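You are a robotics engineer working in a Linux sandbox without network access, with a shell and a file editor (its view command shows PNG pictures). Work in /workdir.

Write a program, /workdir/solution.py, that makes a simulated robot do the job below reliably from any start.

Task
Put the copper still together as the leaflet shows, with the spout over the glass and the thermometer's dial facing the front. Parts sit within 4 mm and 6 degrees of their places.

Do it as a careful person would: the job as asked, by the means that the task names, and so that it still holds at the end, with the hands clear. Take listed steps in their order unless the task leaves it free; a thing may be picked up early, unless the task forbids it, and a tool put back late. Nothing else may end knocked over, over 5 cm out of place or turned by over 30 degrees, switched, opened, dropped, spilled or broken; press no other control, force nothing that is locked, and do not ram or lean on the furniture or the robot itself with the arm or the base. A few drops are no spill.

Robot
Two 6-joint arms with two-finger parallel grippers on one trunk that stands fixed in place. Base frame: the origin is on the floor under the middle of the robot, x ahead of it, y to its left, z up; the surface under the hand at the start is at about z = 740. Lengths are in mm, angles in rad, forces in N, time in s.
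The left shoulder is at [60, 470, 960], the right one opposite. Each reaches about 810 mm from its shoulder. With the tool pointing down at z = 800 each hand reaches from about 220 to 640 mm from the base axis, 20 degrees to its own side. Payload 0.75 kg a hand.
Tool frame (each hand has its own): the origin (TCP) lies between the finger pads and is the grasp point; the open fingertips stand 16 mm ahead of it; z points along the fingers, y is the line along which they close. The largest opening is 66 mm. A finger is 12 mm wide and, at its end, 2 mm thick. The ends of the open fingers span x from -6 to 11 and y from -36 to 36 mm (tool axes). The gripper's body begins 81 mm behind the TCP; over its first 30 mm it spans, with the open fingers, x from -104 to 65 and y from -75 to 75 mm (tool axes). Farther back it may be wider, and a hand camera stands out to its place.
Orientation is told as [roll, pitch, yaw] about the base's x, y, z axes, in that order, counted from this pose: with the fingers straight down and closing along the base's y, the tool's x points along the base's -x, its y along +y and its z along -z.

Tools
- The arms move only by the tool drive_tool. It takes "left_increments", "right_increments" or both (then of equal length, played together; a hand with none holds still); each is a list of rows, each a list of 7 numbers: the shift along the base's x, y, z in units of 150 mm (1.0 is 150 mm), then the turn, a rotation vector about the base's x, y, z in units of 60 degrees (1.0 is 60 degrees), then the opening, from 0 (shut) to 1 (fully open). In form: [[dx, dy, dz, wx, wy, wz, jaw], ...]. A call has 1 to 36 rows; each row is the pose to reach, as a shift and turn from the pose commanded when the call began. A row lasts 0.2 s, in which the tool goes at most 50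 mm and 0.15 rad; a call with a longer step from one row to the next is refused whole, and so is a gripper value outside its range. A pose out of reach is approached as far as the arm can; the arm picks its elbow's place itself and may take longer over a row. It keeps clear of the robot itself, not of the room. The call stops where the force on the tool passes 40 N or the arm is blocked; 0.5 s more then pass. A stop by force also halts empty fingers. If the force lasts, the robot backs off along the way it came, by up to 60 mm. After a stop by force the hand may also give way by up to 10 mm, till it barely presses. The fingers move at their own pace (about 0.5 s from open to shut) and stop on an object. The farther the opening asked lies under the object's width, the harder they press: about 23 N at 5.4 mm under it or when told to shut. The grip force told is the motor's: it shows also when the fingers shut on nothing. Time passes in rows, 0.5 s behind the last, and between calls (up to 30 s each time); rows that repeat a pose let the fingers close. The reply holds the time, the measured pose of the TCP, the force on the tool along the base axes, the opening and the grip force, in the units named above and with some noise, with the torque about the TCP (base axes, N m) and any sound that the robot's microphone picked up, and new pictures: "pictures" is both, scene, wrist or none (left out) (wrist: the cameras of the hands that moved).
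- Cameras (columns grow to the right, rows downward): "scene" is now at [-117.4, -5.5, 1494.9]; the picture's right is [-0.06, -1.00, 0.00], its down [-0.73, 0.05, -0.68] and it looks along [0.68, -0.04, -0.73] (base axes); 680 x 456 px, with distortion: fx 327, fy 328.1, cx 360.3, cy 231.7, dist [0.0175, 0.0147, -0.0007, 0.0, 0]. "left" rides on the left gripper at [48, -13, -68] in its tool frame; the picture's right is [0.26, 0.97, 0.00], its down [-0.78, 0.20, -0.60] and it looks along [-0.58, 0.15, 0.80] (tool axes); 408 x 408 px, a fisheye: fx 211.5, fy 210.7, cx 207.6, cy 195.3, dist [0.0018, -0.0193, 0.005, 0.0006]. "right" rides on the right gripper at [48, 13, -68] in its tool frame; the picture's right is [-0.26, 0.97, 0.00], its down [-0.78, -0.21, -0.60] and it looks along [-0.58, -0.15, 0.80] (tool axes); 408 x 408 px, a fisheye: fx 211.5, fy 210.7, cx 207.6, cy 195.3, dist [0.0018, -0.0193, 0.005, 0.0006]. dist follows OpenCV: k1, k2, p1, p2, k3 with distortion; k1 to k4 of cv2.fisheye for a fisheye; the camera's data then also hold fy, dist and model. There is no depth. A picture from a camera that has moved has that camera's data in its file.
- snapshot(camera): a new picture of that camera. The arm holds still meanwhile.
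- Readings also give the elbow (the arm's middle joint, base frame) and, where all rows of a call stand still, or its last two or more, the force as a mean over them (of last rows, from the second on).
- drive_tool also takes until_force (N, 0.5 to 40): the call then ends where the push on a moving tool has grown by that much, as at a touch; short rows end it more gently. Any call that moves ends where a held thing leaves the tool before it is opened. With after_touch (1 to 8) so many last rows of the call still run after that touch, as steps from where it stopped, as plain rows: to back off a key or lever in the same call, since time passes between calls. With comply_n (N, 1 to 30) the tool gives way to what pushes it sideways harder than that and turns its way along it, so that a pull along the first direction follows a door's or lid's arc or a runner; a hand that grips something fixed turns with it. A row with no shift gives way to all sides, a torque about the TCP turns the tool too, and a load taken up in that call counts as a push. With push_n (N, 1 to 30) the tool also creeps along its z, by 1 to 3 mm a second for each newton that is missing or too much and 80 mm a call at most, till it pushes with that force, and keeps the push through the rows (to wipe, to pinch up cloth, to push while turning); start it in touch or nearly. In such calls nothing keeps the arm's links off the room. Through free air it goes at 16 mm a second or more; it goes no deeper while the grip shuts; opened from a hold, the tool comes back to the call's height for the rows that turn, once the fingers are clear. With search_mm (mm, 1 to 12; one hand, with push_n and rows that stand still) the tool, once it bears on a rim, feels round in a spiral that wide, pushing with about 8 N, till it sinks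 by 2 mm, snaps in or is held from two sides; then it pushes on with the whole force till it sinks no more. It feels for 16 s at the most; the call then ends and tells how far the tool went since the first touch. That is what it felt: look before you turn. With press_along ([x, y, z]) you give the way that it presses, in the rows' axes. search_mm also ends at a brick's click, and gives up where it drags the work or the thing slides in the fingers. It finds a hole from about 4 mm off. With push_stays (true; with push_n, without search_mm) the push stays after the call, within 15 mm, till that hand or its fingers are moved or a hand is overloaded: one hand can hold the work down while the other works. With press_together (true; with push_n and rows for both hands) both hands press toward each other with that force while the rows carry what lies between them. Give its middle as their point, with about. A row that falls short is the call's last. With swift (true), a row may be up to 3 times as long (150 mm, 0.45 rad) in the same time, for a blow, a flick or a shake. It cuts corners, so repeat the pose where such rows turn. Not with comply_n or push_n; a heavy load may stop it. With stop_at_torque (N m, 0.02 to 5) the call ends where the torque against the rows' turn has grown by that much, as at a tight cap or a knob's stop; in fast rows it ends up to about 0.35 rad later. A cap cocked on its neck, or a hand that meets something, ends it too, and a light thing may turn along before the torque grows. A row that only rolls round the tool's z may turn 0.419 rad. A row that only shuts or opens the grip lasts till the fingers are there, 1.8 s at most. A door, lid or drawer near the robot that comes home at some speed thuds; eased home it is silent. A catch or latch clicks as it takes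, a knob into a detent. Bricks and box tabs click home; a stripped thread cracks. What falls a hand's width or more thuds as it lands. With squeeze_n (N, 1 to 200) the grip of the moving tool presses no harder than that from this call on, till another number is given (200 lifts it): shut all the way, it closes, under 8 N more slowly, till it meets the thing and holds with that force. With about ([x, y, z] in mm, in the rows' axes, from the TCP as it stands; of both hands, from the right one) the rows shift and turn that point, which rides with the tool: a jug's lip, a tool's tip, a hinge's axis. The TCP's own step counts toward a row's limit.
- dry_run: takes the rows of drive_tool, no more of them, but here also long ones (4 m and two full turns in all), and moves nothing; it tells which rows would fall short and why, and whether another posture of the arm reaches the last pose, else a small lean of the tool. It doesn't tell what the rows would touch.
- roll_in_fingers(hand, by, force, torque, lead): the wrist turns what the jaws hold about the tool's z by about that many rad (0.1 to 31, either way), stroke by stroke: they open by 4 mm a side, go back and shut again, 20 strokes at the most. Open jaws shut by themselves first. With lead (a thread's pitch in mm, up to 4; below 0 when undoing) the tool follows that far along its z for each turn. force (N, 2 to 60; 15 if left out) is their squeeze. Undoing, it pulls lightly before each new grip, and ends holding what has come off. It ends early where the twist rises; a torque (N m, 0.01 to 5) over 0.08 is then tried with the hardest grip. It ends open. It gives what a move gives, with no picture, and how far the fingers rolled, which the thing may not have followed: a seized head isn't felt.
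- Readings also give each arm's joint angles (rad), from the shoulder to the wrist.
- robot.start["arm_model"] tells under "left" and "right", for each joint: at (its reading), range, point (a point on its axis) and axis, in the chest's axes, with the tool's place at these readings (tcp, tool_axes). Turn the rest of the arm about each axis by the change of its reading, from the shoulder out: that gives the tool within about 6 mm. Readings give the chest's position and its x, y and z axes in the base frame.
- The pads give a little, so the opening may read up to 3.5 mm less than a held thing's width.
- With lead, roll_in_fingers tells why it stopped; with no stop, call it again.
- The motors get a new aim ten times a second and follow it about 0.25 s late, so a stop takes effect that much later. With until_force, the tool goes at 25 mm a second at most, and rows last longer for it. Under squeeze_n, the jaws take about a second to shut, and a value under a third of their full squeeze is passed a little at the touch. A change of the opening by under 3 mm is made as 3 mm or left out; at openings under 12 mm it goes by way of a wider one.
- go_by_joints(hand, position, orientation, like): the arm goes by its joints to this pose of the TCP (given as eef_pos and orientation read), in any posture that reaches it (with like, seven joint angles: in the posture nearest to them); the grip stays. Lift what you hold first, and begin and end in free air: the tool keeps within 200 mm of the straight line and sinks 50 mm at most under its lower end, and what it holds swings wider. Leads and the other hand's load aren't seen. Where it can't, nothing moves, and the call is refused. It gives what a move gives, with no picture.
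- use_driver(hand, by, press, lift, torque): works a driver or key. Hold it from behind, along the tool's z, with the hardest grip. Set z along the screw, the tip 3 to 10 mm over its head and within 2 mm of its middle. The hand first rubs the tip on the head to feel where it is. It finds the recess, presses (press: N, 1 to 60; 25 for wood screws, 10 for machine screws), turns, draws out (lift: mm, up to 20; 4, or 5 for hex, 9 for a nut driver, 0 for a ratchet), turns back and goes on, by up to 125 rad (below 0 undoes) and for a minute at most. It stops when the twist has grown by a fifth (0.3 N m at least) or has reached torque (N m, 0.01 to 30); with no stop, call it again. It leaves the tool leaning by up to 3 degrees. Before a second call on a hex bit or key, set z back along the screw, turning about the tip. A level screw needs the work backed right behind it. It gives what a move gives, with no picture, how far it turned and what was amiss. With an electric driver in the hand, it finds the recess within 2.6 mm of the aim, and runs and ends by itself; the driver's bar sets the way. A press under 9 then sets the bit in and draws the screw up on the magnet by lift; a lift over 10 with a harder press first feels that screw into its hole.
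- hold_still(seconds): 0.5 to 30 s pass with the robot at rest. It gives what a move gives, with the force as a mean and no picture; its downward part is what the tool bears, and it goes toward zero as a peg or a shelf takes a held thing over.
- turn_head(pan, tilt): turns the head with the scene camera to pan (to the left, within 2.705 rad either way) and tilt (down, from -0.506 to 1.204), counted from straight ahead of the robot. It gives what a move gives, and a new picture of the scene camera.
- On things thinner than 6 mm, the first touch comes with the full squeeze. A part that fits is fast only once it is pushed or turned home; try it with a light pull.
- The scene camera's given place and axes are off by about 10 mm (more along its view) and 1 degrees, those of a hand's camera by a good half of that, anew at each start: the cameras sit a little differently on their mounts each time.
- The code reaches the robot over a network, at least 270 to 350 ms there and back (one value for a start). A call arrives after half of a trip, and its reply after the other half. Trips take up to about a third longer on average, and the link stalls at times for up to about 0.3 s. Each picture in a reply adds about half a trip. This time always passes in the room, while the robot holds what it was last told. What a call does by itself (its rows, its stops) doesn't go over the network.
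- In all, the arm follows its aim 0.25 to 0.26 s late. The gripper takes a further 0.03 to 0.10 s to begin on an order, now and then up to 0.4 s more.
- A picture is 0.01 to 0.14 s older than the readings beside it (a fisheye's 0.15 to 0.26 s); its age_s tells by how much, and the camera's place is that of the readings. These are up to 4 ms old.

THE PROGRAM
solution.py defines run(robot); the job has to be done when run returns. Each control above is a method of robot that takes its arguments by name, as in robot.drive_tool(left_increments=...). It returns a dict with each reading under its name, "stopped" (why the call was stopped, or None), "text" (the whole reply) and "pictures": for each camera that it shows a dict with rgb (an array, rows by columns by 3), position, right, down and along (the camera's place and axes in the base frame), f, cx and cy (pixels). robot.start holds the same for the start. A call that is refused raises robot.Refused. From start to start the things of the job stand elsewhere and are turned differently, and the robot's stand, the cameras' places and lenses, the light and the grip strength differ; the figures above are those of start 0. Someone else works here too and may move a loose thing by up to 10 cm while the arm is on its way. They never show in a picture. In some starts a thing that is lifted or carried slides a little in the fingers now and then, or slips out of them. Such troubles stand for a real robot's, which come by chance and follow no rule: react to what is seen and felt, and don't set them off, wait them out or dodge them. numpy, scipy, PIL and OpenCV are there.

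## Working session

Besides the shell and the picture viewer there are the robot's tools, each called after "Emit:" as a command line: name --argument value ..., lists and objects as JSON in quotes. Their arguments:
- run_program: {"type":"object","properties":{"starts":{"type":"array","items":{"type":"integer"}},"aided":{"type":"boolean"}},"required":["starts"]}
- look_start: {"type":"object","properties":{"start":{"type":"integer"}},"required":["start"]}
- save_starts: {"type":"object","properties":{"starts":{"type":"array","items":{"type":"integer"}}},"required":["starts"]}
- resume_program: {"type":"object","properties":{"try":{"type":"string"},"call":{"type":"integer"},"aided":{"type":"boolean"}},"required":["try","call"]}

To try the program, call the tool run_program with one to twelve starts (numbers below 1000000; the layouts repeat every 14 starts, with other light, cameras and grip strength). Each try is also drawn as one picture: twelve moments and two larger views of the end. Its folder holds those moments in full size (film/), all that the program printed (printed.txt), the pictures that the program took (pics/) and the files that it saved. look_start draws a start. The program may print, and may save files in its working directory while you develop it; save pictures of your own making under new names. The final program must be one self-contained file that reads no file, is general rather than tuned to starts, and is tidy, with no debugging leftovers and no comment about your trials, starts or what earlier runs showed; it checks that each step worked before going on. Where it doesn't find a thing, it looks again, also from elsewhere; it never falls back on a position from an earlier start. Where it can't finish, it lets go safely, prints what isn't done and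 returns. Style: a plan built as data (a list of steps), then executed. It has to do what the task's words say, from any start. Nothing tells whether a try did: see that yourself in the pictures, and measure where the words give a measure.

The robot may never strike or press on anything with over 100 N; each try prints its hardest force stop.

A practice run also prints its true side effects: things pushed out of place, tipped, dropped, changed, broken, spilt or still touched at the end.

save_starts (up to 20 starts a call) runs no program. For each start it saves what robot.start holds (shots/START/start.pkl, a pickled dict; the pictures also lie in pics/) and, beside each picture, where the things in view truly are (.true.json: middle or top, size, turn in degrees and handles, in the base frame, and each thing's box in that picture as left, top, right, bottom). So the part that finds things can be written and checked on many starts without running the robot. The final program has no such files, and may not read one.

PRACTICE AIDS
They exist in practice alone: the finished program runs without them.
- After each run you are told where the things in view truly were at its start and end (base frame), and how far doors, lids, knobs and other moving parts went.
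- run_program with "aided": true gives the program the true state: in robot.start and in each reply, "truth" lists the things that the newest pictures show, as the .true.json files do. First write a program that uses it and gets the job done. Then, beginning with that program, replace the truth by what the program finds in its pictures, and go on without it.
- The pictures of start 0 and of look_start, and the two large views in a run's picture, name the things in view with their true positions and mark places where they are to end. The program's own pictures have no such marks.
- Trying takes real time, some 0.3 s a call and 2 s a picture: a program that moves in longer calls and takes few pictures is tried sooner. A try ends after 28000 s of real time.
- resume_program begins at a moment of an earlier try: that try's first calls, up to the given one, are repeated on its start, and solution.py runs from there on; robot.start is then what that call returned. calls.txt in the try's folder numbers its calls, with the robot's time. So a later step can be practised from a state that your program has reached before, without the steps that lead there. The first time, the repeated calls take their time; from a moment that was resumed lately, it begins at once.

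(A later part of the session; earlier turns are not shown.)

```bash
cd /workdir/dev; cat d_parts.py e_arm.py
```

```text
# ---------------------------------------------------------------- the gripper

FINGERTIP, MAX_OPENING = 16.0, 66.0
TAKING, LEAVING = 16.0, 8.0  # how much wider than a part the jaws are opened
FINGERS_AT = np.array([2.5, 0.0, 0.0])  # the gripper's frame, midway along the fingertips' width, from the TCP
LENS_AT = np.array([45.5, 0.0, -68.0])
PALM = Shape(box("robot", (-106, 63), (-75, 75), (-125, -81)), box("robot", (-60, 45), (-45, 45), (-230, -125)),
             box("robot", (40, 68), (-30, 30), (-81, -72)))
PLATFORM = Shape(box("robot", (-100, 170), (-560, 560), (TABLE_Z, 880)))


@functools.lru_cache(32)
def jaws(width):
    """The two fingers in the gripper's frame."""
    blade = [(-5.3, 0, 16), (5.3, 0, 16), (-8.5, 2, 16), (4.4, 2, 16),
             (-31, 6.9, -58), (26.4, 6.9, -58), (-19, 31.3, -58), (20.2, 31.3, -58)]
    root = [(x, y, z) for x, z in ((15, -44), (28, -55), (28, -62), (22, -80), (-12, -80), (-12, -50)) for y in (0, 26)]
    pieces = []
    for side, (corners, sharp_from) in itertools.product((1, -1), ((blade, -38), (root, 0))):
        piece = block("robot", (np.array(corners) + (0, width / 2, 0)) * (1, side, 1))
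        piece.creases = piece.creases[piece.creases[:, 0, 2] > sharp_from]
        pieces.append(piece)
    return Shape(*pieces)


@functools.lru_cache(32)
def gripper_points(width):
    """Points on the gripper, densest at the fingertips, and the extra room that each should have."""
    fine, coarse = jaws(width).cloud(5.0)[0], jaws(width).cloud(10.0)[0]
    points = np.r_[fine[fine[:, 2] > -15], coarse[coarse[:, 2] <= -15], PALM.cloud(24.0)[0]]
    return points, np.minimum(0.07 * (FINGERTIP - points[:, 2]), 10)


def opening_for(width, slack):
    return np.minimum(np.round(width) + slack, MAX_OPENING)


def pinches(centre, axis, width, closing, beyond=7.0, drawback=0.0, step=8):
    """Grips that close along `closing`, lean by every angle to `axis` and reach that far beyond `centre`."""
    grips = []
    for side, lean in itertools.product((1, -1), np.arange(0, 360, step) * DEG):
        y = side * unit(closing)
        z = rot_exp(lean * y) @ -unit(axis)
        grips.append((pose(np.array(centre) + (beyond - FINGERTIP) * z, np.c_[np.cross(y, z), y, z]), width, drawback))
    return grips


def bar_pinches(centre, axis, width, beyond=7.0, drawback=0.0):
    closings = [rot_exp(a * unit(axis)) @ (0, 1, 0) for a in np.arange(0, 180, 10) * DEG]
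    return [grip for closing in closings for grip in pinches(centre, axis, width, closing, beyond, drawback)]


# ---------------------------------------------------------------- the kit

ROUND = 36
LEG_ANGLES = np.array([90, 210, 330]) * DEG
PIN_X = 70.0


class Part:
    """A thing's shape, its symmetry about its own z, its grips, the sides that it can rest on,
    the tips that the hand's camera should see while it is held, and how far closing fingers may turn it."""

    def __init__(self, pieces, symmetry=1, pinches=(), downs=(), tips=(), swivel=0):
        self.shape, self.symmetry, self.pinches, self.tips = Shape(*pieces), symmetry, pinches, np.array(tips, float)
        self.swivels = np.unique([-swivel, 0, swivel]) * DEG
        self.cloud, self.paint = self.shape.cloud(np.clip(self.shape.radius / 22, 1.5, 3.5))
        self.coarse = self.cloud[thin_out(self.cloud, np.clip(self.shape.radius / 8, 4, 10))]
        self.rests = [self.resting(down) for down in ((0, 0, -1), *downs)]

    def grips(self):
        """Poses of the gripper in the part's frame that leave it room, with their widths and drawbacks."""
        places, widths, drawbacks = (np.array(column) for column in zip(*self.pinches))
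        room = np.full(len(places), FAR)
        for width in np.unique(widths):
            some = widths == width
            for opening in (opening_for(width, LEAVING), opening_for(width, TAKING)):
                points, pad = gripper_points(opening)
                room[some] = np.minimum(room[some], (self.shape.distance(carry_all(places[some], points)) - pad / 2).min(1))
        places, widths, drawbacks = places[room > 1.2], widths[room > 1.2], drawbacks[room > 1.2]
        return places, widths, drawbacks, np.array([self.hidden(place, width) for place, width in zip(places, widths)])

    def hidden(self, grip, width):
        """The share of the tips that the camera can't see in this grip."""
        if not len(self.tips):
            return 0.0
        eye = carry(grip, LENS_AT)
        rays = unit(self.tips - eye)
        depth = cast_all([(self.shape, np.eye(4)), (jaws(round(width)), grip)], eye, rays)[0]
        return np.mean((depth < np.linalg.norm(self.tips - eye, axis=1) - 10) | (rays @ unit(grip[:3, 3] - eye) < 0.62))

    def likest(self, place, other):
        """The pose that looks the same as `place` and is turned most like `other`."""
        turn = place[:3, :3].T @ other[:3, :3]
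        spin = np.arctan2(turn[1, 0] - turn[0, 1], turn[0, 0] + turn[1, 1])
        return place @ pose(rot=rot_z(spin if self.symmetry == ROUND else spin - wrap(spin, 2 * np.pi / self.symmetry)))

    def resting(self, down):
        rot = Rotation.align_vectors([-UP], [down])[0].as_matrix()
        return pose((0, 0, TABLE_Z - np.min(self.shape.faces @ rot[2])), rot)


def wall_pinches(radius, z, width, angles, beyond, drawback=0.0):
    return [grip for a in angles for grip in pinches(around(a, radius, z), UP, width, around(a), beyond, drawback)]


def make_base():
    holes = [lathe(("pit", (0, 16.3), (4.9, 16.4)), ("pit", (0, 16.5))).at(pose(around(a, 53.2) - (85, 0, 0)))
             for a in LEG_ANGLES]
    pedestal = lathe(("iron", (0, 16.4), (24, 16.4)), ("iron", (24, 17)), ("iron", (7.3, 29.7)),
                     ("iron", (7.3, 68.7)), ("iron", (44.9, 68.7)), ("iron", (44.9, 79)),
                     ("iron", (41.5, 79)), ("iron", (41.5, 73)), ("iron", (0, 73)))
    return Part([box("walnut", (-165, 165), (-72, 72), (0, 16.4)), *holes, pedestal.at(pose((55, 0, 0))),
                 hoop("brass", 27.2, 4.2, (-85, 0, 18)), hoop("brass", 19.7, 4.2, (131.3, 0, 18))])


def make_burner():
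    body = lathe(("brass", (0, 0), (23.8, 0)), ("brass", (23.8, 16.4)), ("brass", (7.2, 24.8)),
                 ("brass", (7.2, 28.6)), ("brass", (2.8, 28.6)), ("steel", (2.8, 36)), ("steel", (0, 36)))
    return Part([body], ROUND, bar_pinches((0, 0, 13), UP, 47.6, 4.5))


def make_trivet():
    band = lathe(("iron", (46.3, 42.4), (49.9, 42.4)), ("iron", (49.9, 58)), ("iron", (46.3, 58)),
                 ("iron", (46.3, 42.4)), ("iron", (46.4, 42.4)))
    legs = [rod("iron", 3.4, 0, 55).at(pose(around(a, 53.3))) for a in LEG_ANGLES]
    angles = (LEG_ANGLES[:, None] + np.arange(24, 97, 12) * DEG).ravel()
    return Part([band, *legs], 3, wall_pinches(48.1, 51, 3.6, angles, 7.0))


def make_pot():
    body = lathe(("copper", (0, 0), (36.8, 0)),
                 ("copper", (52.7, 6.7), (61, 32), (57.2, 50), (42.4, 64), (26.1, 70.2)),
                 ("copper", (26.1, 88)), ("copper", (23.3, 88)), ("hollow", (23.3, 60)), ("hollow", (0, 60)))
    loop = rounded([(50, -18.4, 44.8), (79, -18.4, 58.4), (79, 18.4, 58.4), (50, 18.4, 44.8)], 15.5)
    handles = [tube("brass", 2.8, loop, (-13.6, 0, 29)).at(pose(rot=rot_z(a))) for a in (0, np.pi)]
    return Part([body, *handles], 2, bar_pinches((0, 0, 81), UP, 52.2, 6))


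def make_head():
    body = lathe(("copper", (0, 0), (20.8, 0)), ("copper", (20.8, 18.4)),
                 ("copper", (38.5, 20), (44, 30), (35.8, 42), (19, 52), (11.2, 60.1)))
    return Part([body, socket(10.4, 8, 60.1, 78)], ROUND, bar_pinches((0, 0, 70), UP, 20.8))


def make_glass():
    body = lathe(("glass", (0, 0), (15, 0)), ("glass", (19.4, 46)), ("glass", (17.9, 46)),
                 ("glass", (13.5, 5)), ("glass", (0, 5)))
    grips = bar_pinches((0, 0, 39), UP, 39) + wall_pinches(17.2, 48, 7.0, np.arange(0, 360, 10) * DEG, 6.3, 2.0)
    return Part([body, hoop("cobalt", 18.8, 2.5, (0, 0, 47.1))], ROUND, grips)


def make_bucket():
    body = lathe(("copper", (0, 0), (39.1, 0)), ("copper", (39.3, 82.3)), ("copper", (37.3, 82.3)),
                 ("hollow", (37.3, 50)), ("hollow", (0, 50)))
    spout = tube("copper", 3.3, rounded([(36, 0, 15), (71, 0, 15.5), (78, 0, 3.1)], 5))
    return Part([body, hoop("copper", 38.8, 3.5, (0, 0, 82.3)), socket(10.6, 7, 82.2, 104), spout],
                1, bar_pinches((0, 0, 95), UP, 21.2))


def make_pipe():
    bends = np.array([(-PIN_X, 0, 54), (-PIN_X, 0, 71.6), (-43.1, 0, 76.5), (53, 0, 50.4),
                      (PIN_X, 0, 37.4), (PIN_X, 0, 17.4)])
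    ends = [lathe(("brass", (0, z), (5, z)), ("brass", (5, z + 12)), ("brass", (8.8, z + 12)),
                  ("brass", (8.8, z + 17.7)), ("brass", (0, z + 17.7))).at(pose((x, 0, 0)))
            for x, z in ((PIN_X, 0), (-PIN_X, 36))]
    slope = bends[3] - bends[2]
    grips = bar_pinches(bends[2] + 0.42 * slope, unit(slope), 11.8, 9) + bar_pinches((-40, 0, 89), UP, 13.2, 3.5, 1.0)
    return Part([tube("copper", 5.9, rounded(bends, 6)), *ends, socket(6.6, 2.8, 72, 95).at(pose((-40, 0, 0)))],
                1, grips, [(0, 1, 0), (0, -1, 0)], [(PIN_X, 0, 14), (-PIN_X, 0, 50)])


def make_thermometer():
    case = lathe(("steel", (0, -5.8), (17, -5.8)), ("steel", (17, 5.8)), ("steel", (15.2, 5.8)), ("dial", (0, 5.8)))
    grips = pinches((0, 0, 0), UP, 11.6, (0, 1, 0), 5) + pinches((0, 0, 0), UP, 11.6, (0, 1, 0), -5, 1.0, 4)
    for a in np.arange(-45, 46, 15) * DEG:
        grips += pinches((0, 0, 0), (0, 1, 0), 34, (np.cos(a), 0, np.sin(a)), 2.0, 0.3 + a * a)
    return Part([case.at(pose(rot=rot_x(90 * DEG))), rod("steel", 2.5, -34, -16)], 2, grips,
                [(0, 1, 0), (0, -1, 0), (0.89, 0, -0.46), (-0.89, 0, -0.46)], [(0, 0, z) for z in (-33, -29, -25)], 14)


def make_holder():
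    return Part([box("pine", (-117.5, 117.5), (-32, 32), (0, 23.6)), box("pine", (-113.8, -82), (-16, 16), (23.6, 60))])


def make_leaflet():
    return Part([block("paper", [(x + d, y, z) for x, z in ((0, 0), (120, 270)) for y in (-210, 210) for d in (0, 3)])])


KIT = {"leaflet": make_leaflet(), "base": make_base(), "pot": make_pot(), "bucket": make_bucket(), "head": make_head(),
       "holder": make_holder(), "trivet": make_trivet(), "burner": make_burner(), "glass": make_glass(),
       "pipe": make_pipe(), "thermometer": make_thermometer()}


# ---------------------------------------------------------------- arms

SHOULDER = {"left": np.array([60.0, 470.0, 960.0]), "right": np.array([60.0, -470.0, 960.0])}
JOINTS = (((0, 0, 0), 2), ((0, 0, 0), 1), ((60, 0, 300), 1), ((0, 0, 300), 2), ((0, 0, 0), 1), ((0, 0, 0), 2))
UPPER_ARM, CRANK, FOREARM, WRIST_TO_TCP = np.hypot(60, 300), np.arctan2(60, 300), 300.0, 199.7
JOINT_LOW = np.array([-2.2, -0.9, 0.42, -1.9, 0.22, -2.97])
JOINT_HIGH = np.array([2.2, 1.19, 2.7, 1.9, 2.12, 2.97])
JOINT_PLAY = np.array([2.8, 21, 5, 1.8, 3, 2.5]) * 1e-3  # how far friction keeps a joint behind its aim
JOINT_NOISE = np.array([1.2, 2.5, 5, 2.2, 3.7, 3]) * 1e-3  # scatter of where it comes to rest
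JOINT_STEP = np.array([0.6, 2, 1, 1, 1, 1]) * 1e-3  # smaller moves are left out
FINGERS_DOWN = np.diag([-1.0, 1.0, -1.0])


def link(k, angle):
    offset, axis = JOINTS[k]
    return pose(offset, (rot_y if axis == 1 else rot_z)(angle))


def tool_at(hand, joints):
    t = pose(SHOULDER[hand])
    for k, angle in enumerate(joints):
        t = t @ link(k, angle)
    return t @ pose((0, 0, WRIST_TO_TCP))


def joints_for(hand, tools):
    """Joint angles for one or many tool poses; the elbow is straight where a pose is out of reach."""
    x, y, z = np.moveaxis(tools[..., :3, 3] - WRIST_TO_TCP * tools[..., :3, 2] - SHOULDER[hand], -1, 0)
    cos = np.clip((x * x + y * y + z * z - UPPER_ARM ** 2 - FOREARM ** 2) / (2 * UPPER_ARM * FOREARM), -1, 1)
    bend, waist = np.arccos(cos), np.arctan2(y, x)
    lean = np.arctan2(np.hypot(x, y), z) - np.arctan2(FOREARM * np.sin(bend), UPPER_ARM + FOREARM * cos)
    c, s, cp, sp = np.cos(waist), np.sin(waist), np.cos(lean + bend), np.sin(lean + bend)
    forearm = np.stack([c * cp, s * cp, -sp, -s, c, 0 * c, c * sp, s * sp, cp], -1).reshape(*c.shape, 3, 3)
    m = forearm @ tools[..., :3, :3]
    return np.stack([waist, lean - CRANK, bend + CRANK, np.arctan2(m[..., 1, 2], m[..., 0, 2]),
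                     np.arccos(np.clip(m[..., 2, 2], -1, 1)), np.arctan2(m[..., 2, 1], -m[..., 2, 0])], -1)


def strain(joints):
    """Grows as joints come near their ends, and is infinite beyond them."""
    room = np.minimum(joints - JOINT_LOW, JOINT_HIGH - joints)
    cost = np.sum(np.maximum(1 - room / (0.3, 0.12, 0.4, 0.6, 0.35, 0.3), 0) ** 2, -1)
    return np.where(room.min(-1) > 0, cost, np.inf)


class Arm:
    """Drives one arm along joint paths, making up for the lag that friction gives each joint."""

    def __init__(self, robot, hand):
        self.robot, self.hand, self.opening = robot, hand, MAX_OPENING
        self.read(robot.start)
        self.play, self.sides = JOINT_PLAY.copy(), np.zeros(6)
        self.doubt = np.zeros((6, 2, 2))  # covariance of each joint's offset and play
        self.doubt[:, 1, 1] = (0.15 * JOINT_PLAY) ** 2
        self.forget_aim()

    def read(self, reply):
        roll, pitch, yaw = reply[f"{self.hand}_orientation"]
        self.tool = pose(reply[f"{self.hand}_eef_pos"], rot_z(yaw) @ rot_y(pitch) @ rot_x(roll) @ FINGERS_DOWN)
        self.joints, self.width = joints_for(self.hand, self.tool), reply[f"{self.hand}_width"]
        self.reply = reply  # DEV

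    def forget_aim(self):
        self.aim = self.tool
        self.doubt[:, 0, 0] += 0.03 ** 2

    def follow(self, path, speed=30.0, free=True, **options):
        """Goes through the joint angles of `path` at `speed` mm a row; tells whether nothing stopped it."""
        start, aims, moved = self.joints, [joints_for(self.hand, self.aim)], np.zeros(6, bool)
        last, paces = start, []
        for joints in path:
            going = np.abs(joints - last) > JOINT_STEP
            self.sides, moved = np.where(going, np.sign(joints - last), self.sides), moved | going
            aims.append(np.where(going, last + self.sides * self.play, aims[-1]))
            aims.append(np.where(going, joints + self.sides * self.play, aims[-1]))
            paces += [40.0, speed]
            last = np.where(going, joints, last)
        rows = [row for a, b, pace in zip(aims, aims[1:], paces) for row in self.rows_between(a, b, pace)]
        done = self.drive(rows or [self.aim], **options)
        self.doubt[:, 0, 0] += min(0.02 * np.abs(self.joints - start).max() + 0.0007, 0.01) ** 2
        if done and free:
            self.learn(moved)
        return done

    def rows_between(self, a, b, pace):
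        marks = [tool_at(self.hand, joints) for joints in np.linspace(a, b, 7)]
        far, turn = 6 * np.max([gap(*pair) for pair in zip(marks, marks[1:])], 0)
        count = np.ceil(max(far / pace, max(turn, np.abs(b - a).max()) / min(pace / 200, 0.13)) - 0.03)
        return [tool_at(self.hand, joints) for joints in np.linspace(a, b, int(count) + 1)[1:]]

    def drive(self, rows, **options):
        while rows:
            turns = [gap(self.aim, row)[1] for row in rows[:36]]
            count = next((k for k, turn in enumerate(turns) if turn > 2.8), len(turns))
            steps = [[*map(float, (row[:3, 3] - self.aim[:3, 3]) / 150),
                      *map(float, rot_log(row[:3, :3] @ self.aim[:3, :3].T) / (60 * DEG)),
                      float(self.opening / MAX_OPENING)] for row in rows[:count]]
            reply = self.robot.drive_tool(**{f"{self.hand}_increments": steps}, **options)
            self.read(reply)
            self.aim, rows = rows[count - 1], rows[count:]
            if reply["stopped"] or "out of reach" in reply["text"]:
                note("STOP", self.hand, reply["stopped"], [t for t in reply["text"].split("\n") if "reach" in t])  # DEV
                self.forget_aim()
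                return False
        return True

    def learn(self, moved):
        """Corrects the tracked aim and each joint's play from where the joints came to rest."""
        aim = joints_for(self.hand, self.aim)
        for k in np.flatnonzero(moved):
            row = np.array([1.0, self.sides[k]])
            self.doubt[k, 1, 1] += (0.02 * JOINT_PLAY[k]) ** 2
            gain = self.doubt[k] @ row / (row @ self.doubt[k] @ row + JOINT_NOISE[k] ** 2)
            offset, play = gain * (aim[k] - self.joints[k] - self.sides[k] * self.play[k])
            self.doubt[k] -= np.outer(gain, row @ self.doubt[k])
            self.play[k] = np.clip(self.play[k] + play, 0.3 * JOINT_PLAY[k], 1.8 * JOINT_PLAY[k])
            aim[k] -= offset
        self.aim = tool_at(self.hand, aim)

    def set_jaws(self, opening, **options):
        self.opening = np.clip(opening, 0, MAX_OPENING)
        self.drive([self.aim] * 2, **options)
```

```bash
cd /workdir/dev; cat f_track.py g_find.py
```

```text
# ---------------------------------------------------------------- keeping track of where things are

SWAY = variance(0.6, 0.22)  # the share of an arm's error that changes with its posture
FIT_ERROR = variance(0.25, 0.35)
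TRIAL_STARTS = np.random.default_rng(0).normal(size=(900, 6)) * np.linspace(0, 1.6, 900)[:, None] ** 0.5


class Frames:
    """Kalman filter over a tree of frames. Each stands at parent @ given @ own, of which `own` is estimated."""

    def __init__(self):
        self.parent, self.given, self.own, self.slot = {}, {}, {}, {}
        self.cov = np.zeros((0, 0))

    def put(self, name, parent, place, cov):
        """Starts the estimate of a frame afresh; `place` counts from its parent."""
        if name not in self.slot:
            self.slot[name] = slice(len(self.cov), len(self.cov) + 6)
            self.cov = np.pad(self.cov, (0, 6))
        slot = self.slot[name]
        self.cov[slot], self.cov[:, slot] = 0, 0
        self.cov[slot, slot] = cov
        self.parent[name], self.given[name], self.own[name] = parent, np.eye(4), place

    def loosen(self, name, cov):
        self.cov[self.slot[name], self.slot[name]] += cov

    def respin(self, name, turn):
        """Tells the same estimate in axes that are turned by `turn`."""
        slot, back = self.slot[name], transfer(inverse(turn))
        self.own[name] = self.own[name] @ turn
        self.cov[slot] = back @ self.cov[slot]
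        self.cov[:, slot] = self.cov[:, slot] @ back.T

    def fade(self, name, keep, cov):
        """Lets a passing error die away to the share `keep`, while a new one of size `cov` takes over."""
        self.own[name] = twist(keep * untwist(self.own[name]))
        self.cov[self.slot[name]] *= keep
        self.cov[:, self.slot[name]] *= keep
        self.loosen(name, (1 - keep ** 2) * cov)

    def place(self, name):
        return np.eye(4) if name is None else self.place(self.parent[name]) @ self.given[name] @ self.own[name]

    def between(self, name, other):
        return inverse(self.place(other)) @ self.place(name)

    def leverage(self, name, other):
        """How the errors of all frames move `name` against `other`, told in the frame `name`."""
        rows = np.zeros((6, len(self.cov)))
        for frame, sign in ((name, 1), (other, -1)):
            while frame:
                rows[:, self.slot[frame]] += sign * transfer(self.place(frame))
                frame = self.parent[frame]
        return transfer(inverse(self.place(name))) @ rows

    def spread(self, name, other):
        rows = self.leverage(name, other)
        return rows @ self.cov @ rows.T

    def update(self, name, other, seen, weight, pull):
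        """Takes in that `name` is near `seen` against `other`; a motion m from there costs m'Wm / 2 - pull'm."""
        soften = np.linalg.inv(np.eye(6) + weight @ FIT_ERROR)
        weight, pull, rows = soften @ weight, soften @ pull, self.leverage(name, other)
        cross, before, step = self.cov @ rows.T, dict(self.own), np.zeros(len(self.cov))
        gain = cross @ np.linalg.inv(np.eye(6) + weight @ rows @ cross)
        for _ in range(3):
            step = gain @ (pull - weight @ (untwist(inverse(seen) @ self.between(name, other)) - rows @ step))
            self.own = {frame: own @ twist(step[self.slot[frame]]) for frame, own in before.items()}
        self.cov -= gain @ weight @ cross.T
        self.cov = (self.cov + self.cov.T) / 2


class Fit:
    """The pose at which a shape's edges best agree with a picture, given where it is expected."""

    def __init__(self, picture, camera, shape, others, expected, cov, start=None):
        self.place, self.support, self.count, self.surprise = expected if start is None else start, 0.0, 0, 0.0
        cov = cov + FIT_ERROR
        prior = np.linalg.inv(cov)
        roam = cov if start is None else np.linalg.inv(prior + np.linalg.inv(variance(5, 5)))
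        for _ in range(4):
            edges = Edges(picture, camera, shape, self.place, [*others, (shape, self.place)])
            if len(edges) < 14:
                self.support, self.count = 0.0, 0
                return
            lever = np.c_[edges.pull, np.cross(edges.points - self.place[:3, 3], edges.pull)]
            rows = (lever.reshape(-1, 3) @ self.place[:3, :3]).reshape(-1, 6)
            reach = int(np.clip(3 * np.percentile(np.sum(rows @ roam * rows, 1), 85) ** 0.5, 3, 26))
            edges.search(picture, reach)
            mean = untwist(inverse(self.place) @ expected)
            width = max(reach / 7, 1.5)
            starts = self.best_starts(edges, rows, roam, width) if reach > 4 else [np.zeros(6)]
            _, step, shift, weight, pull = max((self.settle(edges, rows, mean, prior, s, width) for s in starts),
                                               key=lambda result: result[0])
            self.at = self.place  # DEV
            self.place, self.weight, self.pull = self.place @ twist(step), weight, pull - weight @ step
            self.support, self.count = np.mean(edges.support(shift, 1.0)), len(edges)
            self.surprise = np.sqrt((step - mean) @ prior @ (step - mean))
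            self.edges = edges  # DEV
            if np.percentile(np.abs(shift), 90) < 1.5:
                return
            roam = np.linalg.inv(prior + weight / 30)

    @staticmethod
    def best_starts(edges, rows, roam, width):
        trials = TRIAL_STARTS @ np.linalg.cholesky(roam).T
        some = slice(None, None, len(edges) // 70 + 1)
        scores = edges.support(trials @ rows[some].T, 1.3 * width, some).mean(1)
        return [trials[0], *trials[np.argsort(-scores)[:4]]]

    @staticmethod
    def settle(edges, rows, mean, prior, start, width):
        """Pairs edges and solves in turn. Two more unknowns let the outline swell by size and by glare."""
        rows = np.c_[rows, 0.2 * np.linalg.norm(edges.pull, axis=1), 0.15 * np.clip(edges.contrast[:, 0], -1, 1)]
        step, firm = np.r_[start, 0, 0], np.eye(8)
        firm[:6, :6] = prior
        for width in np.geomspace(1.3 * width, 0.9, 7):
            offset, trust = edges.pair(rows @ step, width)
            weighted = rows * (trust / (2 + 4 * width ** 2))[:, None]
            weight, pull = weighted.T @ rows, weighted.T @ offset
            step = np.linalg.solve(weight + firm, pull + np.r_[prior @ mean, 0, 0])
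        shift, stray = rows @ step, step[:6] - mean
        score = edges.support(shift, 1.2).sum() / 3 - stray @ prior @ stray / 2
        spare = weight[:6, 6:] @ np.linalg.inv(weight[6:, 6:] + np.eye(2))
        return score, step[:6], shift, weight[:6, :6] - spare @ weight[6:, :6], pull[:6] - spare @ pull[6:]


# ---------------------------------------------------------------- searching the table

TABLE_DEPTH, TABLE_WIDTH = (200.0, 900.0), 1360
GRID_STEPS = np.stack(np.mgrid[-4:5, -4:5], -1).reshape(-1, 2)


def likelihood(tones, material):
    distance = np.sum(((tones - TONES[material]) / TONE_SPREADS[material]) ** 2, -1)
    return (1 + distance / 8) ** -5.5 / np.prod(TONE_SPREADS[material])


def table_tone(picture, camera, bodies):
    """The most common tone where the table should show bare."""
    x, y = np.mgrid[250:760:17, -560:561:20].reshape(2, -1)
    points = np.c_[x, y, np.full(len(x), TABLE_Z)]
    pixels = picture.project(carry(inverse(camera), points))
    bare = picture.inside(pixels, 8) & np.isinf(cast_all(bodies, camera[:3, 3], unit(points - camera[:3, 3]))[0])
    tones = tone(picture.sample(pixels[bare]) if bare.sum() > 20 else picture.rgb[::12, ::12].reshape(-1, 3))
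    tones = tones[tones[:, 0] > np.percentile(tones[:, 0], 90) - 1.5]
    return np.median(tones, 0)


def table_corners(picture, camera):
    """The low and the high corner of the table's top."""
    strip = np.array([[350.0, -1000.0], [600.0, 1000.0]])
    bare = (Chart(picture, camera, [], strip, strip, TABLE_Z, 5).bare > 0.05).mean(0)
    low = strip[0, 1] + 5 * np.argmax(np.convolve(bare, np.ones(TABLE_WIDTH // 5), "valid"))
    return np.c_[TABLE_DEPTH, (low + 20, low + TABLE_WIDTH - 20)]


class Chart:
    """A picture laid flat on a level plane, with the odds for each material against what is known to be there."""

    def __init__(self, picture, camera, bodies, table, area, height, cell):
        self.eye, self.corner, self.height, self.cell = camera[:3, 3], area[0], height, cell
        x, y = np.meshgrid(*(np.arange(low, high, cell) for low, high in area.T), indexing="ij")
        pixels = picture.project(carry(inverse(camera), np.stack([x, y, np.full(x.shape, height)], -1)))
        self.tones = tone(picture.sample(pixels, cv2.GaussianBlur(picture.rgb, (0, 0), 0.6)))
        self.tones -= table_tone(picture, camera, bodies)
        self.bare = 0.85 * likelihood(self.tones, MATERIAL["table"]) + 0.15 * likelihood(self.tones, MATERIAL["shadow"])
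        self.covered = np.zeros(x.shape, bool)
        for shape, place in bodies:
            mask = self.mask(carry(place, shape.faces))
            materials = range(len(LOOKS)) if MATERIAL["paper"] in shape.paint else np.unique(shape.paint)
            self.bare[mask] += 2 * sum(likelihood(self.tones[mask], material) for material in materials)
            self.covered |= mask
        (x0, y0), (x1, y1) = table
        top = np.array([[(x0, y0, TABLE_Z), (x1, y0, TABLE_Z), (x1, y1, TABLE_Z), (x0, y1, TABLE_Z)]])
        self.open = picture.inside(pixels) & self.mask(top)

    def cells(self, points):
        scale = (self.eye[2] - self.height) / np.maximum(self.eye[2] - points[..., 2:], 5)
        flat = self.eye[:2] + (points[..., :2] - self.eye[:2]) * scale
        return np.round((flat - self.corner) / self.cell).astype(int)

    def mask(self, faces):
        image = np.zeros(self.bare.shape, np.uint8)
        for face in self.cells(faces[np.any(faces[..., 2] < self.eye[2] - 5, 1)]):
            cv2.fillConvexPoly(image, face[:, ::-1].astype(np.int32), 1)
        return cv2.dilate(image, np.ones((3, 3))) > 0

    def odds(self, material):
        odds = np.log((likelihood(self.tones, material) + 0.012) / (self.bare + 0.012))
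        return np.clip(odds, np.where(self.covered, -0.3, -1), 3) * self.open

    def stamp(self, part, place):
        """The cells that a part covers and the material that shows in each."""
        points = carry(place, part.cloud)
        order = np.argsort(-points[:, 2])
        cells = self.cells(points[order])
        first = np.unique(cells @ [1 << 16, 1], return_index=True)[1]
        return cells[first], part.paint[order[first]]

    def spots(self, odds, radius, count):
        """Places where the odds gather in a patch of about that radius."""
        near, far = (cv2.GaussianBlur(np.clip(odds, -0.1, 3), (0, 0), k * radius / self.cell) for k in (0.45, 1.2))
        heat, found = near - 0.8 * far, []
        while len(found) < count and heat.max() > 0:
            i, j = np.unravel_index(np.argmax(heat), heat.shape)
            found.append(self.corner + self.cell * np.array([i, j]))
            cv2.circle(heat, (int(j), int(i)), int(1.2 * radius / self.cell), 0, -1)
        return found


class Search:
    """Scores poses of a part on the table by how well its colours fit a picture."""

    def __init__(self, picture, camera, bodies, table, part, area, height):
        self.part, self.radius = part, part.shape.radius
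        self.chart = Chart(picture, camera, bodies, table, area + [[-self.radius], [self.radius]],
                           height, np.clip(self.radius / 25, 1.5, 5.0))
        self.odds = np.zeros((len(LOOKS), *self.chart.open.shape), np.float32)
        for material in np.unique(part.paint):
            self.odds[material] = self.chart.odds(material)

    def slide(self, place, reach):
        """The best score and pose within about `reach` mm of a pose."""
        cells, paint = self.chart.stamp(self.part, place)
        steps = GRID_STEPS * round(reach / self.chart.cell / 4 + 0.49)
        some = slice(None, None, len(cells) // 400 + 1 if reach else 1)
        at = np.clip(cells[some] + steps[:None if reach else 1, None], 0, np.array(self.chart.open.shape) - 1)
        scores = self.odds[paint[some], at[..., 0], at[..., 1]].mean(1) * len(cells) * self.chart.cell ** 2
        return scores.max(), shifted(place, (*steps[np.argmax(scores)] * self.chart.cell, 0))

    def turns(self, place):
        upright = place[2, 2] > 0.95
        return np.arange(0, 360 / (self.part.symmetry if upright else 1), 12) * DEG

    def candidates(self, rests, count):
        """Scores and poses, the best first, from the likeliest few spots."""
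        found = []
        spots = self.chart.spots(self.odds[np.unique(self.part.paint)].max(0), self.radius, count)
        for spot, rest in itertools.product(spots, rests):
            places = [swivelled(rest, turn) for turn in self.turns(rest)]
            places = [shifted(place, (*(spot - carry(place, self.part.shape.centre)[:2]), 0)) for place in places]
            found += peaks([self.slide(self.slide(place, self.radius / 2)[1], self.chart.cell) for place in places])
        return sorted(found, key=lambda trial: -trial[0])

    def spins(self, place):
        """The best scores and poses when the part is turned on its spot."""
        return peaks([self.slide(swivelled(place, turn), 0) for turn in self.turns(place)])


def peaks(trials):
    scores = np.array([score for score, _ in trials])
    tops = np.flatnonzero((scores >= np.roll(scores, 1)) & (scores >= np.roll(scores, -1)))
    return [trials[k] for k in tops[np.argsort(-scores[tops])[:2]]]
```

```bash
cd /workdir/dev; cat h_world.py i_plan.py
```

```text
# ---------------------------------------------------------------- what the robot knows

GOOD_SUPPORT, MOST_SURPRISE = 0.33, 5.0
DIAL_MARKS = 0.03  # unevenness of the light on a face from which it counts as the dial
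PERCHES = {"pipe": pose((-27.5, 0, 12)), "thermometer": pose((94, 0, 12))}  # in the holder


def on_table(part, place, shift, turn):
    """Covariance of a part's pose when it may lie anywhere near, but flat on the table."""
    spin = 0 if part.symmetry == ROUND and place[2, 2] > 0.99 else turn
    to_own = transfer(pose(rot=place[:3, :3].T))
    return to_own @ variance((shift, shift, 0.3), (0.2, 0.2, spin)) @ to_own.T


class World:
    """The arms, the cameras and the parts, with their poses kept up to date from pictures."""

    def __init__(self, robot):
        self.robot, self.frames = robot, Frames()
        self.arms = {hand: Arm(robot, hand) for hand in HANDS}
        self.mounts, self.synced, self.confirmed, self.lost = {}, {}, set(), set()
        self.table, self.picture, self.dial_odds = None, None, 0.0
        self.frames.put("scene camera", None, np.eye(4), variance((8, 8, 12), 1.0))
        for hand, arm in self.arms.items():
            chain = [(f"{hand} stand", variance(6, 0.6))]
            chain += [(f"{hand} joint {k}", variance(0, 2.2 * np.eye(3)[axis])) for k, (_, axis) in enumerate(JOINTS)]
            chain += [(f"{hand} flange", variance(3, 1.5)), (hand, SWAY), (f"{hand} camera", variance((4, 4, 5), 0.6))]
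            for (name, cov), parent in zip(chain, [None] + [name for name, _ in chain]):
                self.frames.put(name, parent, np.eye(4), cov)
            self.mounts[hand] = inverse(arm.tool) @ Picture(robot.start["pictures"][hand]).told
            self.frames.given[f"{hand} stand"] = pose(SHOULDER[hand])
            self.frames.given[f"{hand} flange"] = pose(FINGERS_AT + (0, 0, WRIST_TO_TCP))
            self.frames.given[f"{hand} camera"] = pose(-FINGERS_AT) @ self.mounts[hand]
            self.synced[hand] = arm.joints
            self.sync(hand)

    def place(self, name):
        return self.frames.place(name)

    def parts(self):
        return [name for name in KIT if name in self.frames.slot and name not in self.lost]

    def held(self, hand):
        return next((name for name in self.parts() if self.frames.parent[name] == hand), None)

    def sync(self, hand):
        joints = self.arms[hand].joints
        self.frames.fade(hand, np.exp(-np.abs(joints - self.synced[hand]).max() / 0.4), SWAY)
        self.synced[hand] = joints
        for k, angle in enumerate(joints):
            self.frames.given[f"{hand} joint {k}"] = link(k, angle)

    def calibration(self, hand):
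        """What lies before and behind the nominal arm, and the offsets of its joints."""
        own = self.frames.own
        before = self.place(f"{hand} stand") @ pose(-SHOULDER[hand])
        behind = pose(FINGERS_AT) @ own[f"{hand} flange"] @ own[hand]
        return before, behind, np.array([rot_log(own[f"{hand} joint {k}"][:3, :3]).sum() for k in range(6)])

    def joints_for(self, hand, grippers):
        before, behind, offsets = self.calibration(hand)
        return joints_for(hand, inverse(before) @ grippers @ inverse(behind)) - offsets

    def grippers_at(self, hand, path):
        before, behind, offsets = self.calibration(hand)
        return [before @ tool_at(hand, joints + offsets) @ behind for joints in path]

    def shape(self, name):
        return jaws(round(4 * self.arms[name].width) / 4) if name in HANDS else KIT[name].shape

    def bodies(self, eye, but=None):
        """The posed shapes that may show in a camera."""
        bodies = [(self.shape(name), self.place(name)) for name in (*self.parts(), *HANDS) if name != but]
        return bodies + [(PLATFORM, np.eye(4))] + [(PALM, self.place(hand)) for hand in HANDS if eye != f"{hand} camera"]

    def obstacles(self, but=None):
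        things = [(KIT[name].shape, self.place(name)) for name in self.parts() if name != but]
        return things + [(PLATFORM, np.eye(4))]

    def snapshot(self, camera):
        reply = self.robot.snapshot(camera=camera)
        picture = Picture(reply["pictures"][camera])
        picture.eye = f"{camera} camera"
        if camera in HANDS:
            self.arms[camera].joints = joints_for(camera, picture.told @ inverse(self.mounts[camera]))
            self.sync(camera)
        else:
            self.frames.given[picture.eye] = picture.told
        dev_shot(self, picture, reply)  # DEV
        return picture

    def fit(self, picture, name, looseness=0.0, start=None):
        cov = self.frames.spread(name, picture.eye) + looseness
        others = self.bodies(picture.eye, name)
        return Fit(picture, self.place(picture.eye), self.shape(name), others, self.place(name), cov, start)

    def accept(self, picture, name, fit):
        dev_fit(self, picture, name, fit)  # DEV
        self.frames.update(name, picture.eye, inverse(self.place(picture.eye)) @ fit.place, fit.weight, fit.pull)
        if name == "thermometer" and picture.fisheye:
            self.read_dial(picture)

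    def track(self, picture, name, may_jump=False):
        """Corrects a pose from the picture; tells whether the thing showed where it was expected, or near."""
        fit = self.fit(picture, name)
        if may_jump:
            jump = on_table(KIT[name], self.place(name), 5, 5) if self.frames.parent[name] is None else variance(4, 6)
            loose = self.fit(picture, name, jump)
            if loose.support > max(fit.support + 0.07, GOOD_SUPPORT) or fit.surprise > MOST_SURPRISE:
                note("      jump", name, f"{fit.support:.2f} {fit.surprise:.1f} -> {loose.support:.2f}", untwist(inverse(self.place(name)) @ loose.place) / (1, 1, 1, DEG, DEG, DEG))  # DEV
                self.frames.loosen(name, jump)
                fit = loose
        if fit.support < GOOD_SUPPORT or fit.surprise > MOST_SURPRISE:
            dev_miss(self, picture, name, fit)  # DEV
            return False
        self.accept(picture, name, fit)
        return True

    def perches(self, name, area):
        """Poses in which a part may stand or lie within the area."""
        rests = KIT[name].rests
        if name in PERCHES and "holder" in self.parts():
            perch = self.place("holder") @ PERCHES[name]
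            if np.all((area[0] - 30 < perch[:2, 3]) & (perch[:2, 3] < area[1] + 30)):
                return [*rests, shifted(rests[0], PERCHES[name][:3, 3] * UP)]
        return rests

    def borne(self, name, place):
        """Whether the table or the holder can bear a part in this pose."""
        lowest = carry(place, KIT[name].cloud)[:, 2].min()
        if "holder" not in self.parts() or name not in PERCHES:
            return True
        off = np.abs(carry(inverse(self.place("holder")), place[:3, 3]))
        near = np.linalg.norm((self.place("holder") @ PERCHES[name] - place)[:2, 3]) < 22
        return near if lowest > TABLE_Z + 6 else off[0] > 117 or off[1] > 32

    def find(self, picture, name, centre=None, reach=0.0):
        """Searches the table, or the area round `centre`, for a part and tracks it; tells whether it showed."""
        area = self.table if centre is None else centre[:2] + np.array([[-reach], [reach]])
        part, camera, others = KIT[name], self.place(picture.eye), self.bodies(picture.eye, name)
        search = Search(picture, camera, others, self.table, part, area, carry(part.rests[0], part.shape.centre)[2])
        found = [trial for trial in search.candidates(self.perches(name, area), 4) if self.borne(name, trial[1])]
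        top = max([score for score, _ in found], default=0)

        def examine(place):
            self.frames.put("guess", None, place, on_table(part, place, 30, 15))
            fit = Fit(picture, camera, part.shape, others, place, self.frames.spread("guess", picture.eye), place)
            merit = fit.support + (0.4 if picture.fisheye else 1.0) * search.slide(fit.place, 0)[0] / top
            dev_trial(name, merit, place, fit)  # DEV
            return merit, place, fit

        trials = [examine(place) for score, place in found[:10] if score > max(0.3 * top, 0)]
        if not trials:
            return False
        _, place, fit = max(trials, key=lambda trial: trial[0])
        if part.symmetry != ROUND and part.pinches:
            for _, spun in search.spins(fit.place):
                trials.append(examine(pose((*spun[:2, 3], place[2, 3]), rot_z(heading(spun @ inverse(place))) @ place[:3, :3])))
        _, place, fit = max(trials, key=lambda trial: trial[0])
        if fit.support < (GOOD_SUPPORT if picture.fisheye else GOOD_SUPPORT / 3):
            return False
        again = name in self.parts() and self.fit(picture, name, start=part.likest(fit.place, self.place(name)))
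        if again and again.surprise < MOST_SURPRISE and again.support > fit.support - 0.04:
            fit = again
        else:
            self.frames.put(name, None, place, on_table(part, place, 30, 15))
            self.doubts(name)
            self.lost.discard(name)
        if picture.fisheye:
            self.confirmed.add(name)
        self.accept(picture, name, fit)
        return True

    def doubts(self, name):
        self.confirmed.discard(name)
        if name == "thermometer":
            self.dial_odds = 0.0

    def forget(self, name):
        self.doubts(name)
        self.lost.add(name)

    def jostle(self, *names):
        """Allows for these things having shifted a little at a touch."""
        for name in set(names):
            on_base = self.frames.parent[name] is not None
            self.frames.loosen(name, variance(0.3, 0.3) if on_base else on_table(KIT[name], self.place(name), 0.5, 0.2) / 2)

    def read_dial(self, picture):
        """Tells the thermometer's dial from its plain back by the marks on it, and turns the estimate to suit."""
        camera, place = self.place(picture.eye), self.place("thermometer")
        eye = carry(inverse(place), camera[:3, 3])
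        x, z = np.mgrid[-13:13.1, -13:13.1].reshape(2, -1)
        face = np.c_[x, np.full(len(x), 5.8 * np.sign(eye[1])), z][np.hypot(x, z) < 13.2]
        pixels, rays = picture.project(carry(inverse(camera) @ place, face)), carry(place, face) - camera[:3, 3]
        depth = cast_all(self.bodies(picture.eye, "thermometer"), camera[:3, 3], unit(rays))[0]
        shown = picture.inside(pixels) & (depth > np.linalg.norm(rays, axis=1))
        size = shown.mean() * abs(unit(eye)[1]) * (150 / np.linalg.norm(eye)) ** 2
        if shown.mean() < 0.9 or abs(unit(eye)[1]) < 0.35 or size < 0.25:
            return
        light = np.log(picture.sample(pixels[shown])[:, 1] + 14)
        trend = np.c_[face[shown], face[shown] ** 2]
        marks = np.std(light - trend @ np.linalg.lstsq(trend, light, rcond=None)[0])
        self.dial_odds += np.clip(2 * np.log(marks / DIAL_MARKS), -1.5, 1.5) * -np.sign(eye[1])
        note(f"      dial marks {marks:.3f} size {size:.2f} side {np.sign(eye[1])} odds {self.dial_odds:.1f}", dev_side(self, picture))  # DEV
        if self.dial_odds < 0:
            self.frames.respin("thermometer", pose(rot=rot_z(np.pi)))
            self.dial_odds *= -1

    def prominence(self, picture, name):
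        """How large a part shows in a picture, roughly."""
        points = carry(self.frames.between(name, picture.eye), KIT[name].coarse)
        shown = picture.inside(picture.project(points), 12).mean()
        return shown, np.sqrt(shown) * KIT[name].shape.radius / np.linalg.norm(points, axis=1).mean()

    def look(self, hand, *focus):
        """Takes a picture with a hand's camera and corrects all that shows in it; returns the names of those things."""
        picture, held, seen = self.snapshot(hand), self.held(hand), set()
        if held:
            self.frames.loosen(held, variance(0.3, 0.4))
        else:
            self.track(picture, hand)
        sizes = {name: self.prominence(picture, name) for name in self.parts() if name != "leaflet"}
        for name in sorted(sizes, key=lambda name: -sizes[name][1]):
            shown, size = sizes[name]
            if name in self.confirmed:
                if (size > 0.09 or name in focus) and self.track(picture, name, name in focus or name == held):
                    seen.add(name)
            elif shown > 0.85 and size > 0.12 and self.find(picture, name, self.place(name)[:3, 3], 60):
                seen.add(name)
        self.picture = picture
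        dev_looked(self, picture, seen, focus)  # DEV
        return seen

    def overview(self, names):
        """Roughly places these parts from a picture of the whole table."""
        picture = self.snapshot("scene")
        if self.table is None:
            self.table = table_corners(picture, self.place(picture.eye))
        for name in sorted(self.confirmed - {self.held(hand) for hand in HANDS}):
            self.track(picture, name)
        return [name for name in names if self.find(picture, name)]


# ---------------------------------------------------------------- planning

APPROACH, HOVER = 35.0, 25.0  # free way behind a grip, and over a part's entry into its place
REGRIP_COST = 3.0


class Station:
    """A place for a part: a pose in the frame `parent`, shifted so that its mates meet.
    A mate is a point of the part, another part and the point on that one. `entry` is how deep the part sinks in."""

    def __init__(self, parent, local, entry=0.0, mates=(), cost=0.0):
        self.parent, self.local, self.entry, self.mates, self.cost = parent, local, entry, mates, cost

    def turned(self, angle, cost=0.0):
        return Station(self.parent, self.local @ pose(rot=rot_z(angle)), self.entry, self.mates, cost)

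    def place(self, world):
        place = world.place(self.parent) @ self.local
        if not self.mates:
            return place
        own = np.array([point for point, _, _ in self.mates], float)
        theirs = np.array([carry(world.place(other), point) for _, other, point in self.mates])
        if len(own) == 2:
            turn = Rotation.align_vectors([theirs[1] - theirs[0]], [place[:3, :3] @ (own[1] - own[0])])[0]
            place = pose(place[:3, 3], turn.as_matrix() @ place[:3, :3])
        return shifted(place, np.mean(theirs - carry(place, own), 0))


def room_at(points, pad, obstacles):
    """The least free room round each set of points."""
    room = np.minimum((points[..., 2] - TABLE_Z - pad).min(-1) * 2, FAR)
    low, high = points.min(-2), points.max(-2)
    for shape, place in obstacles:
        corners = carry(place, shape.faces.reshape(-1, 3))
        near = np.all((low < corners.max(0) + FAR) & (high > corners.min(0) - FAR), -1)
        if near.any():
            room[near] = np.minimum(room[near], (shape.distance(carry(inverse(place), points[near])) - pad).min(-1))
    return room


def pose_costs(world, hand, grippers, openings, obstacles, moves=()):
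    """How awkward each gripper pose is; the arm also has to reach the poses that `moves` make of them."""
    tilt = np.arccos(np.clip(-grippers[:, 2, 2], -1, 1))
    costs = np.full(len(grippers), np.inf)
    some = np.flatnonzero(tilt < 80 * DEG)
    joints = np.array([world.joints_for(hand, poses) for poses in (grippers[some], *(move(grippers[some]) for move in moves))])
    costs[some] = (tilt[some] / (50 * DEG)) ** 2 + strain(joints).max(0)
    costs[some[np.ptp(joints, axis=0).max(-1) > 1]] = np.inf
    for opening in np.unique(openings):
        some = np.flatnonzero(np.isfinite(costs) & (openings == opening))
        points, pad = gripper_points(opening)
        room = room_at(carry_all(grippers[some], points), pad, obstacles)
        costs[some] += np.where(room > 2.5, 2 * np.maximum(1 - room / 16, 0) ** 2, np.inf)
    return costs


def backed(grippers, by=APPROACH):
    return grippers @ pose((0, 0, -by))


class Moves:
    """The cheapest way to bring a part to one of its goals, setting it down for a new grip where that helps."""

    def __init__(self, world, name, goals, stopovers):
        self.world, self.part, self.obstacles = world, KIT[name], world.obstacles(name)
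        self.grips, self.widths, self.drawbacks, self.blind = self.part.grips
        self.stations, self.values = goals, np.zeros(len(goals))
        swivels = self.part.swivels if world.frames.parent[name] is None else [0.0]
        start = np.array([self.grip_costs(swivelled(world.place(name), a), TAKING, 12.0) + 25 * a * a + self.drawbacks
                          for a in swivels])
        ends = self.station_costs(goals)
        totals = start + ends.min(0)
        if totals.min() > REGRIP_COST + 1.5:
            extra, onward = stopovers(), ends.min(0)
            middle = self.station_costs(extra)
            for _ in range(3):
                values = (middle + onward + self.drawbacks).min((1, 2)) + REGRIP_COST + [station.cost for station in extra]
                onward = np.minimum(onward, (middle + values[:, None, None]).min(0))
            self.stations, self.values, totals = goals + extra, np.r_[self.values, values], start + onward
        swivel, hand, index = np.unravel_index(np.argmin(totals), totals.shape)
        self.cost, self.hand, self.swivel = totals.min(), HANDS[hand], swivels[swivel]
        self.grip, self.width = self.grips[index], self.widths[index]

    def costs(self, hand, grippers, openings, entry):
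        return pose_costs(self.world, hand, grippers, openings, self.obstacles,
                          (backed, lambda poses: shifted(poses, (0, 0, entry + HOVER))))

    def grip_costs(self, place, slack, entry):
        return np.array([self.costs(hand, place @ self.grips, opening_for(self.widths, slack), entry) for hand in HANDS])

    def station_costs(self, stations):
        return np.array([self.grip_costs(station.place(self.world), LEAVING, station.entry) + 3 * self.blind * (station.entry > 0)
                         for station in stations])

    def destination(self, grip):
        """Where to take the part, now that it is held in this grip."""
        totals = self.values + [self.costs(self.hand, (station.place(self.world) @ grip)[None], opening_for([self.width], LEAVING), station.entry)[0]
                                for station in self.stations]
        return self.stations[np.argmin(totals)] if np.isfinite(totals.min()) else None


def table_stations(world, name, rests, count=8):
    """Free places on the table, well spread, with the part turned every way."""
    part = KIT[name]
    spots = np.array([(x, y, TABLE_Z) for x in range(280, 601, 20) for y in range(-400, 401, 20)])
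    reach = np.linalg.norm(part.cloud - part.shape.centre, axis=1).max() + 10
    disc = np.array([around(a, r, z) for a in np.arange(16) * np.pi / 8 for r in (0.3 * reach, 0.65 * reach, reach)
                     for z in (20, 50)])
    spots = spots[room_at(spots[:, None] + disc, 0, world.obstacles(name)) > 15]
    farthest = np.max([np.linalg.norm(spots - SHOULDER[hand], axis=1) for hand in HANDS], 0)
    chosen = []
    for spot in spots[np.argsort(farthest)]:
        if len(chosen) < count and all(np.linalg.norm(spot - other) > 90 for other in chosen):
            chosen.append(spot)
    stations = []
    for spot, rest in itertools.product(chosen, rests):
        upright = rest[2, 2] > 0.99
        for turn in np.arange(0, 360 / (part.symmetry if upright else 1), 30) * DEG:
            place = pose(rot=rot_z(turn)) @ rest
            stations.append(Station(None, shifted(place, (*(spot - carry(place, part.shape.centre))[:2], 0))))
    return stations


def raised(world, hand, gripper, height):
    """Joint angles that hold the gripper at least that high, drawn in toward the shoulder where it must."""
    gripper = shifted(gripper, (0, 0, max(height - gripper[2, 3], 0)))
    wrist = carry(gripper, (0, 0, -WRIST_TO_TCP)) - SHOULDER[hand]
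    excess = np.linalg.norm(wrist[:2]) - np.sqrt(max(585 ** 2 - wrist[2] ** 2, 0))
    gripper = shifted(gripper, (*(-unit(wrist[:2]) * max(excess, 0)), 0))
    return np.clip(world.joints_for(hand, gripper), JOINT_LOW + 0.05, JOINT_HIGH - 0.05)


def route(world, hand, goal):
    """A joint path to the goal that keeps the gripper and its load clear of everything, or None."""
    arm, held = world.arms[hand], world.held(hand)
    points, pad = gripper_points(float(round(arm.width)))
    if held:
        load = carry(world.frames.between(held, hand), KIT[held].coarse)
        points, pad = np.r_[points, load], np.r_[pad, np.full(len(load), 2.0)]
    obstacles, ends, best = world.obstacles(held), world.grippers_at(hand, [arm.joints, goal]), (np.inf, None)
    for heights in [(0, 0), *itertools.product(np.arange(TABLE_Z + 90, TABLE_Z + 400, 50), repeat=2)]:
        if abs(heights[0] - heights[1]) > 110:
            continue
        path = [raised(world, hand, end, height) for end, height in zip(ends, heights) if height > end[2, 3]] + [goal]
        length = sum(np.abs(b - a)[:5].sum() for a, b in zip([arm.joints, *path], path))
        if length > best[0]:
            continue
        samples = np.concatenate([np.linspace(a, b, int(np.abs(b - a) @ (30, 30, 25, 12, 12, 5)) + 2)
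                                  for a, b in zip([arm.joints, *path], path)])
        clouds = carry_all(np.array(world.grippers_at(hand, samples)), points)
        room = room_at(clouds, pad, obstacles)
        wanted = np.min([room[k] + 0.25 * np.linalg.norm(clouds - clouds[k], axis=2).max(1) for k in (0, -1)], 0)
        cost = length + 0.4 * np.maximum(np.minimum(wanted, 30) - room - 2, 0).max()
        if cost < best[0] and room.min() > min(4, room[0] - 1, room[-1] - 1):
            best = cost, path
    return best[1]


VIEWS = np.array([place for place, *_ in bar_pinches((0, 0, 0), UP, 0, FINGERTIP) if place[2, 2] < -0.5])


def viewpoint(world, point, distance, tried=(), facing=None):
    """A hand and its pose for a look at the point from a new side, or at a face with that normal."""
    options = []
    for hand, more in itertools.product(HANDS, (0, 40, 90, 160)):
        grippers = shifted(backed(VIEWS, distance + more), point)
        costs = pose_costs(world, hand, grippers, np.full(len(VIEWS), MAX_OPENING), world.obstacles()) + more / 80
        sights = unit(carry_all(grippers, LENS_AT[None])[:, 0] - point)
        for eye in tried:
            costs += 3 * np.exp((sights @ unit(eye - point) - 1) / 0.12)
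        if facing is not None:
            costs += 8 * np.maximum(0.65 - np.abs(sights @ facing), 0)
        costs += 0.15 * np.abs(world.joints_for(hand, grippers) - world.arms[hand].joints).sum(1)
        options.append((costs.min(), hand, grippers[np.argmin(costs)]))
    cost, hand, gripper = min(options, key=lambda option: option[0])
    return (hand, gripper) if np.isfinite(cost) else None
```

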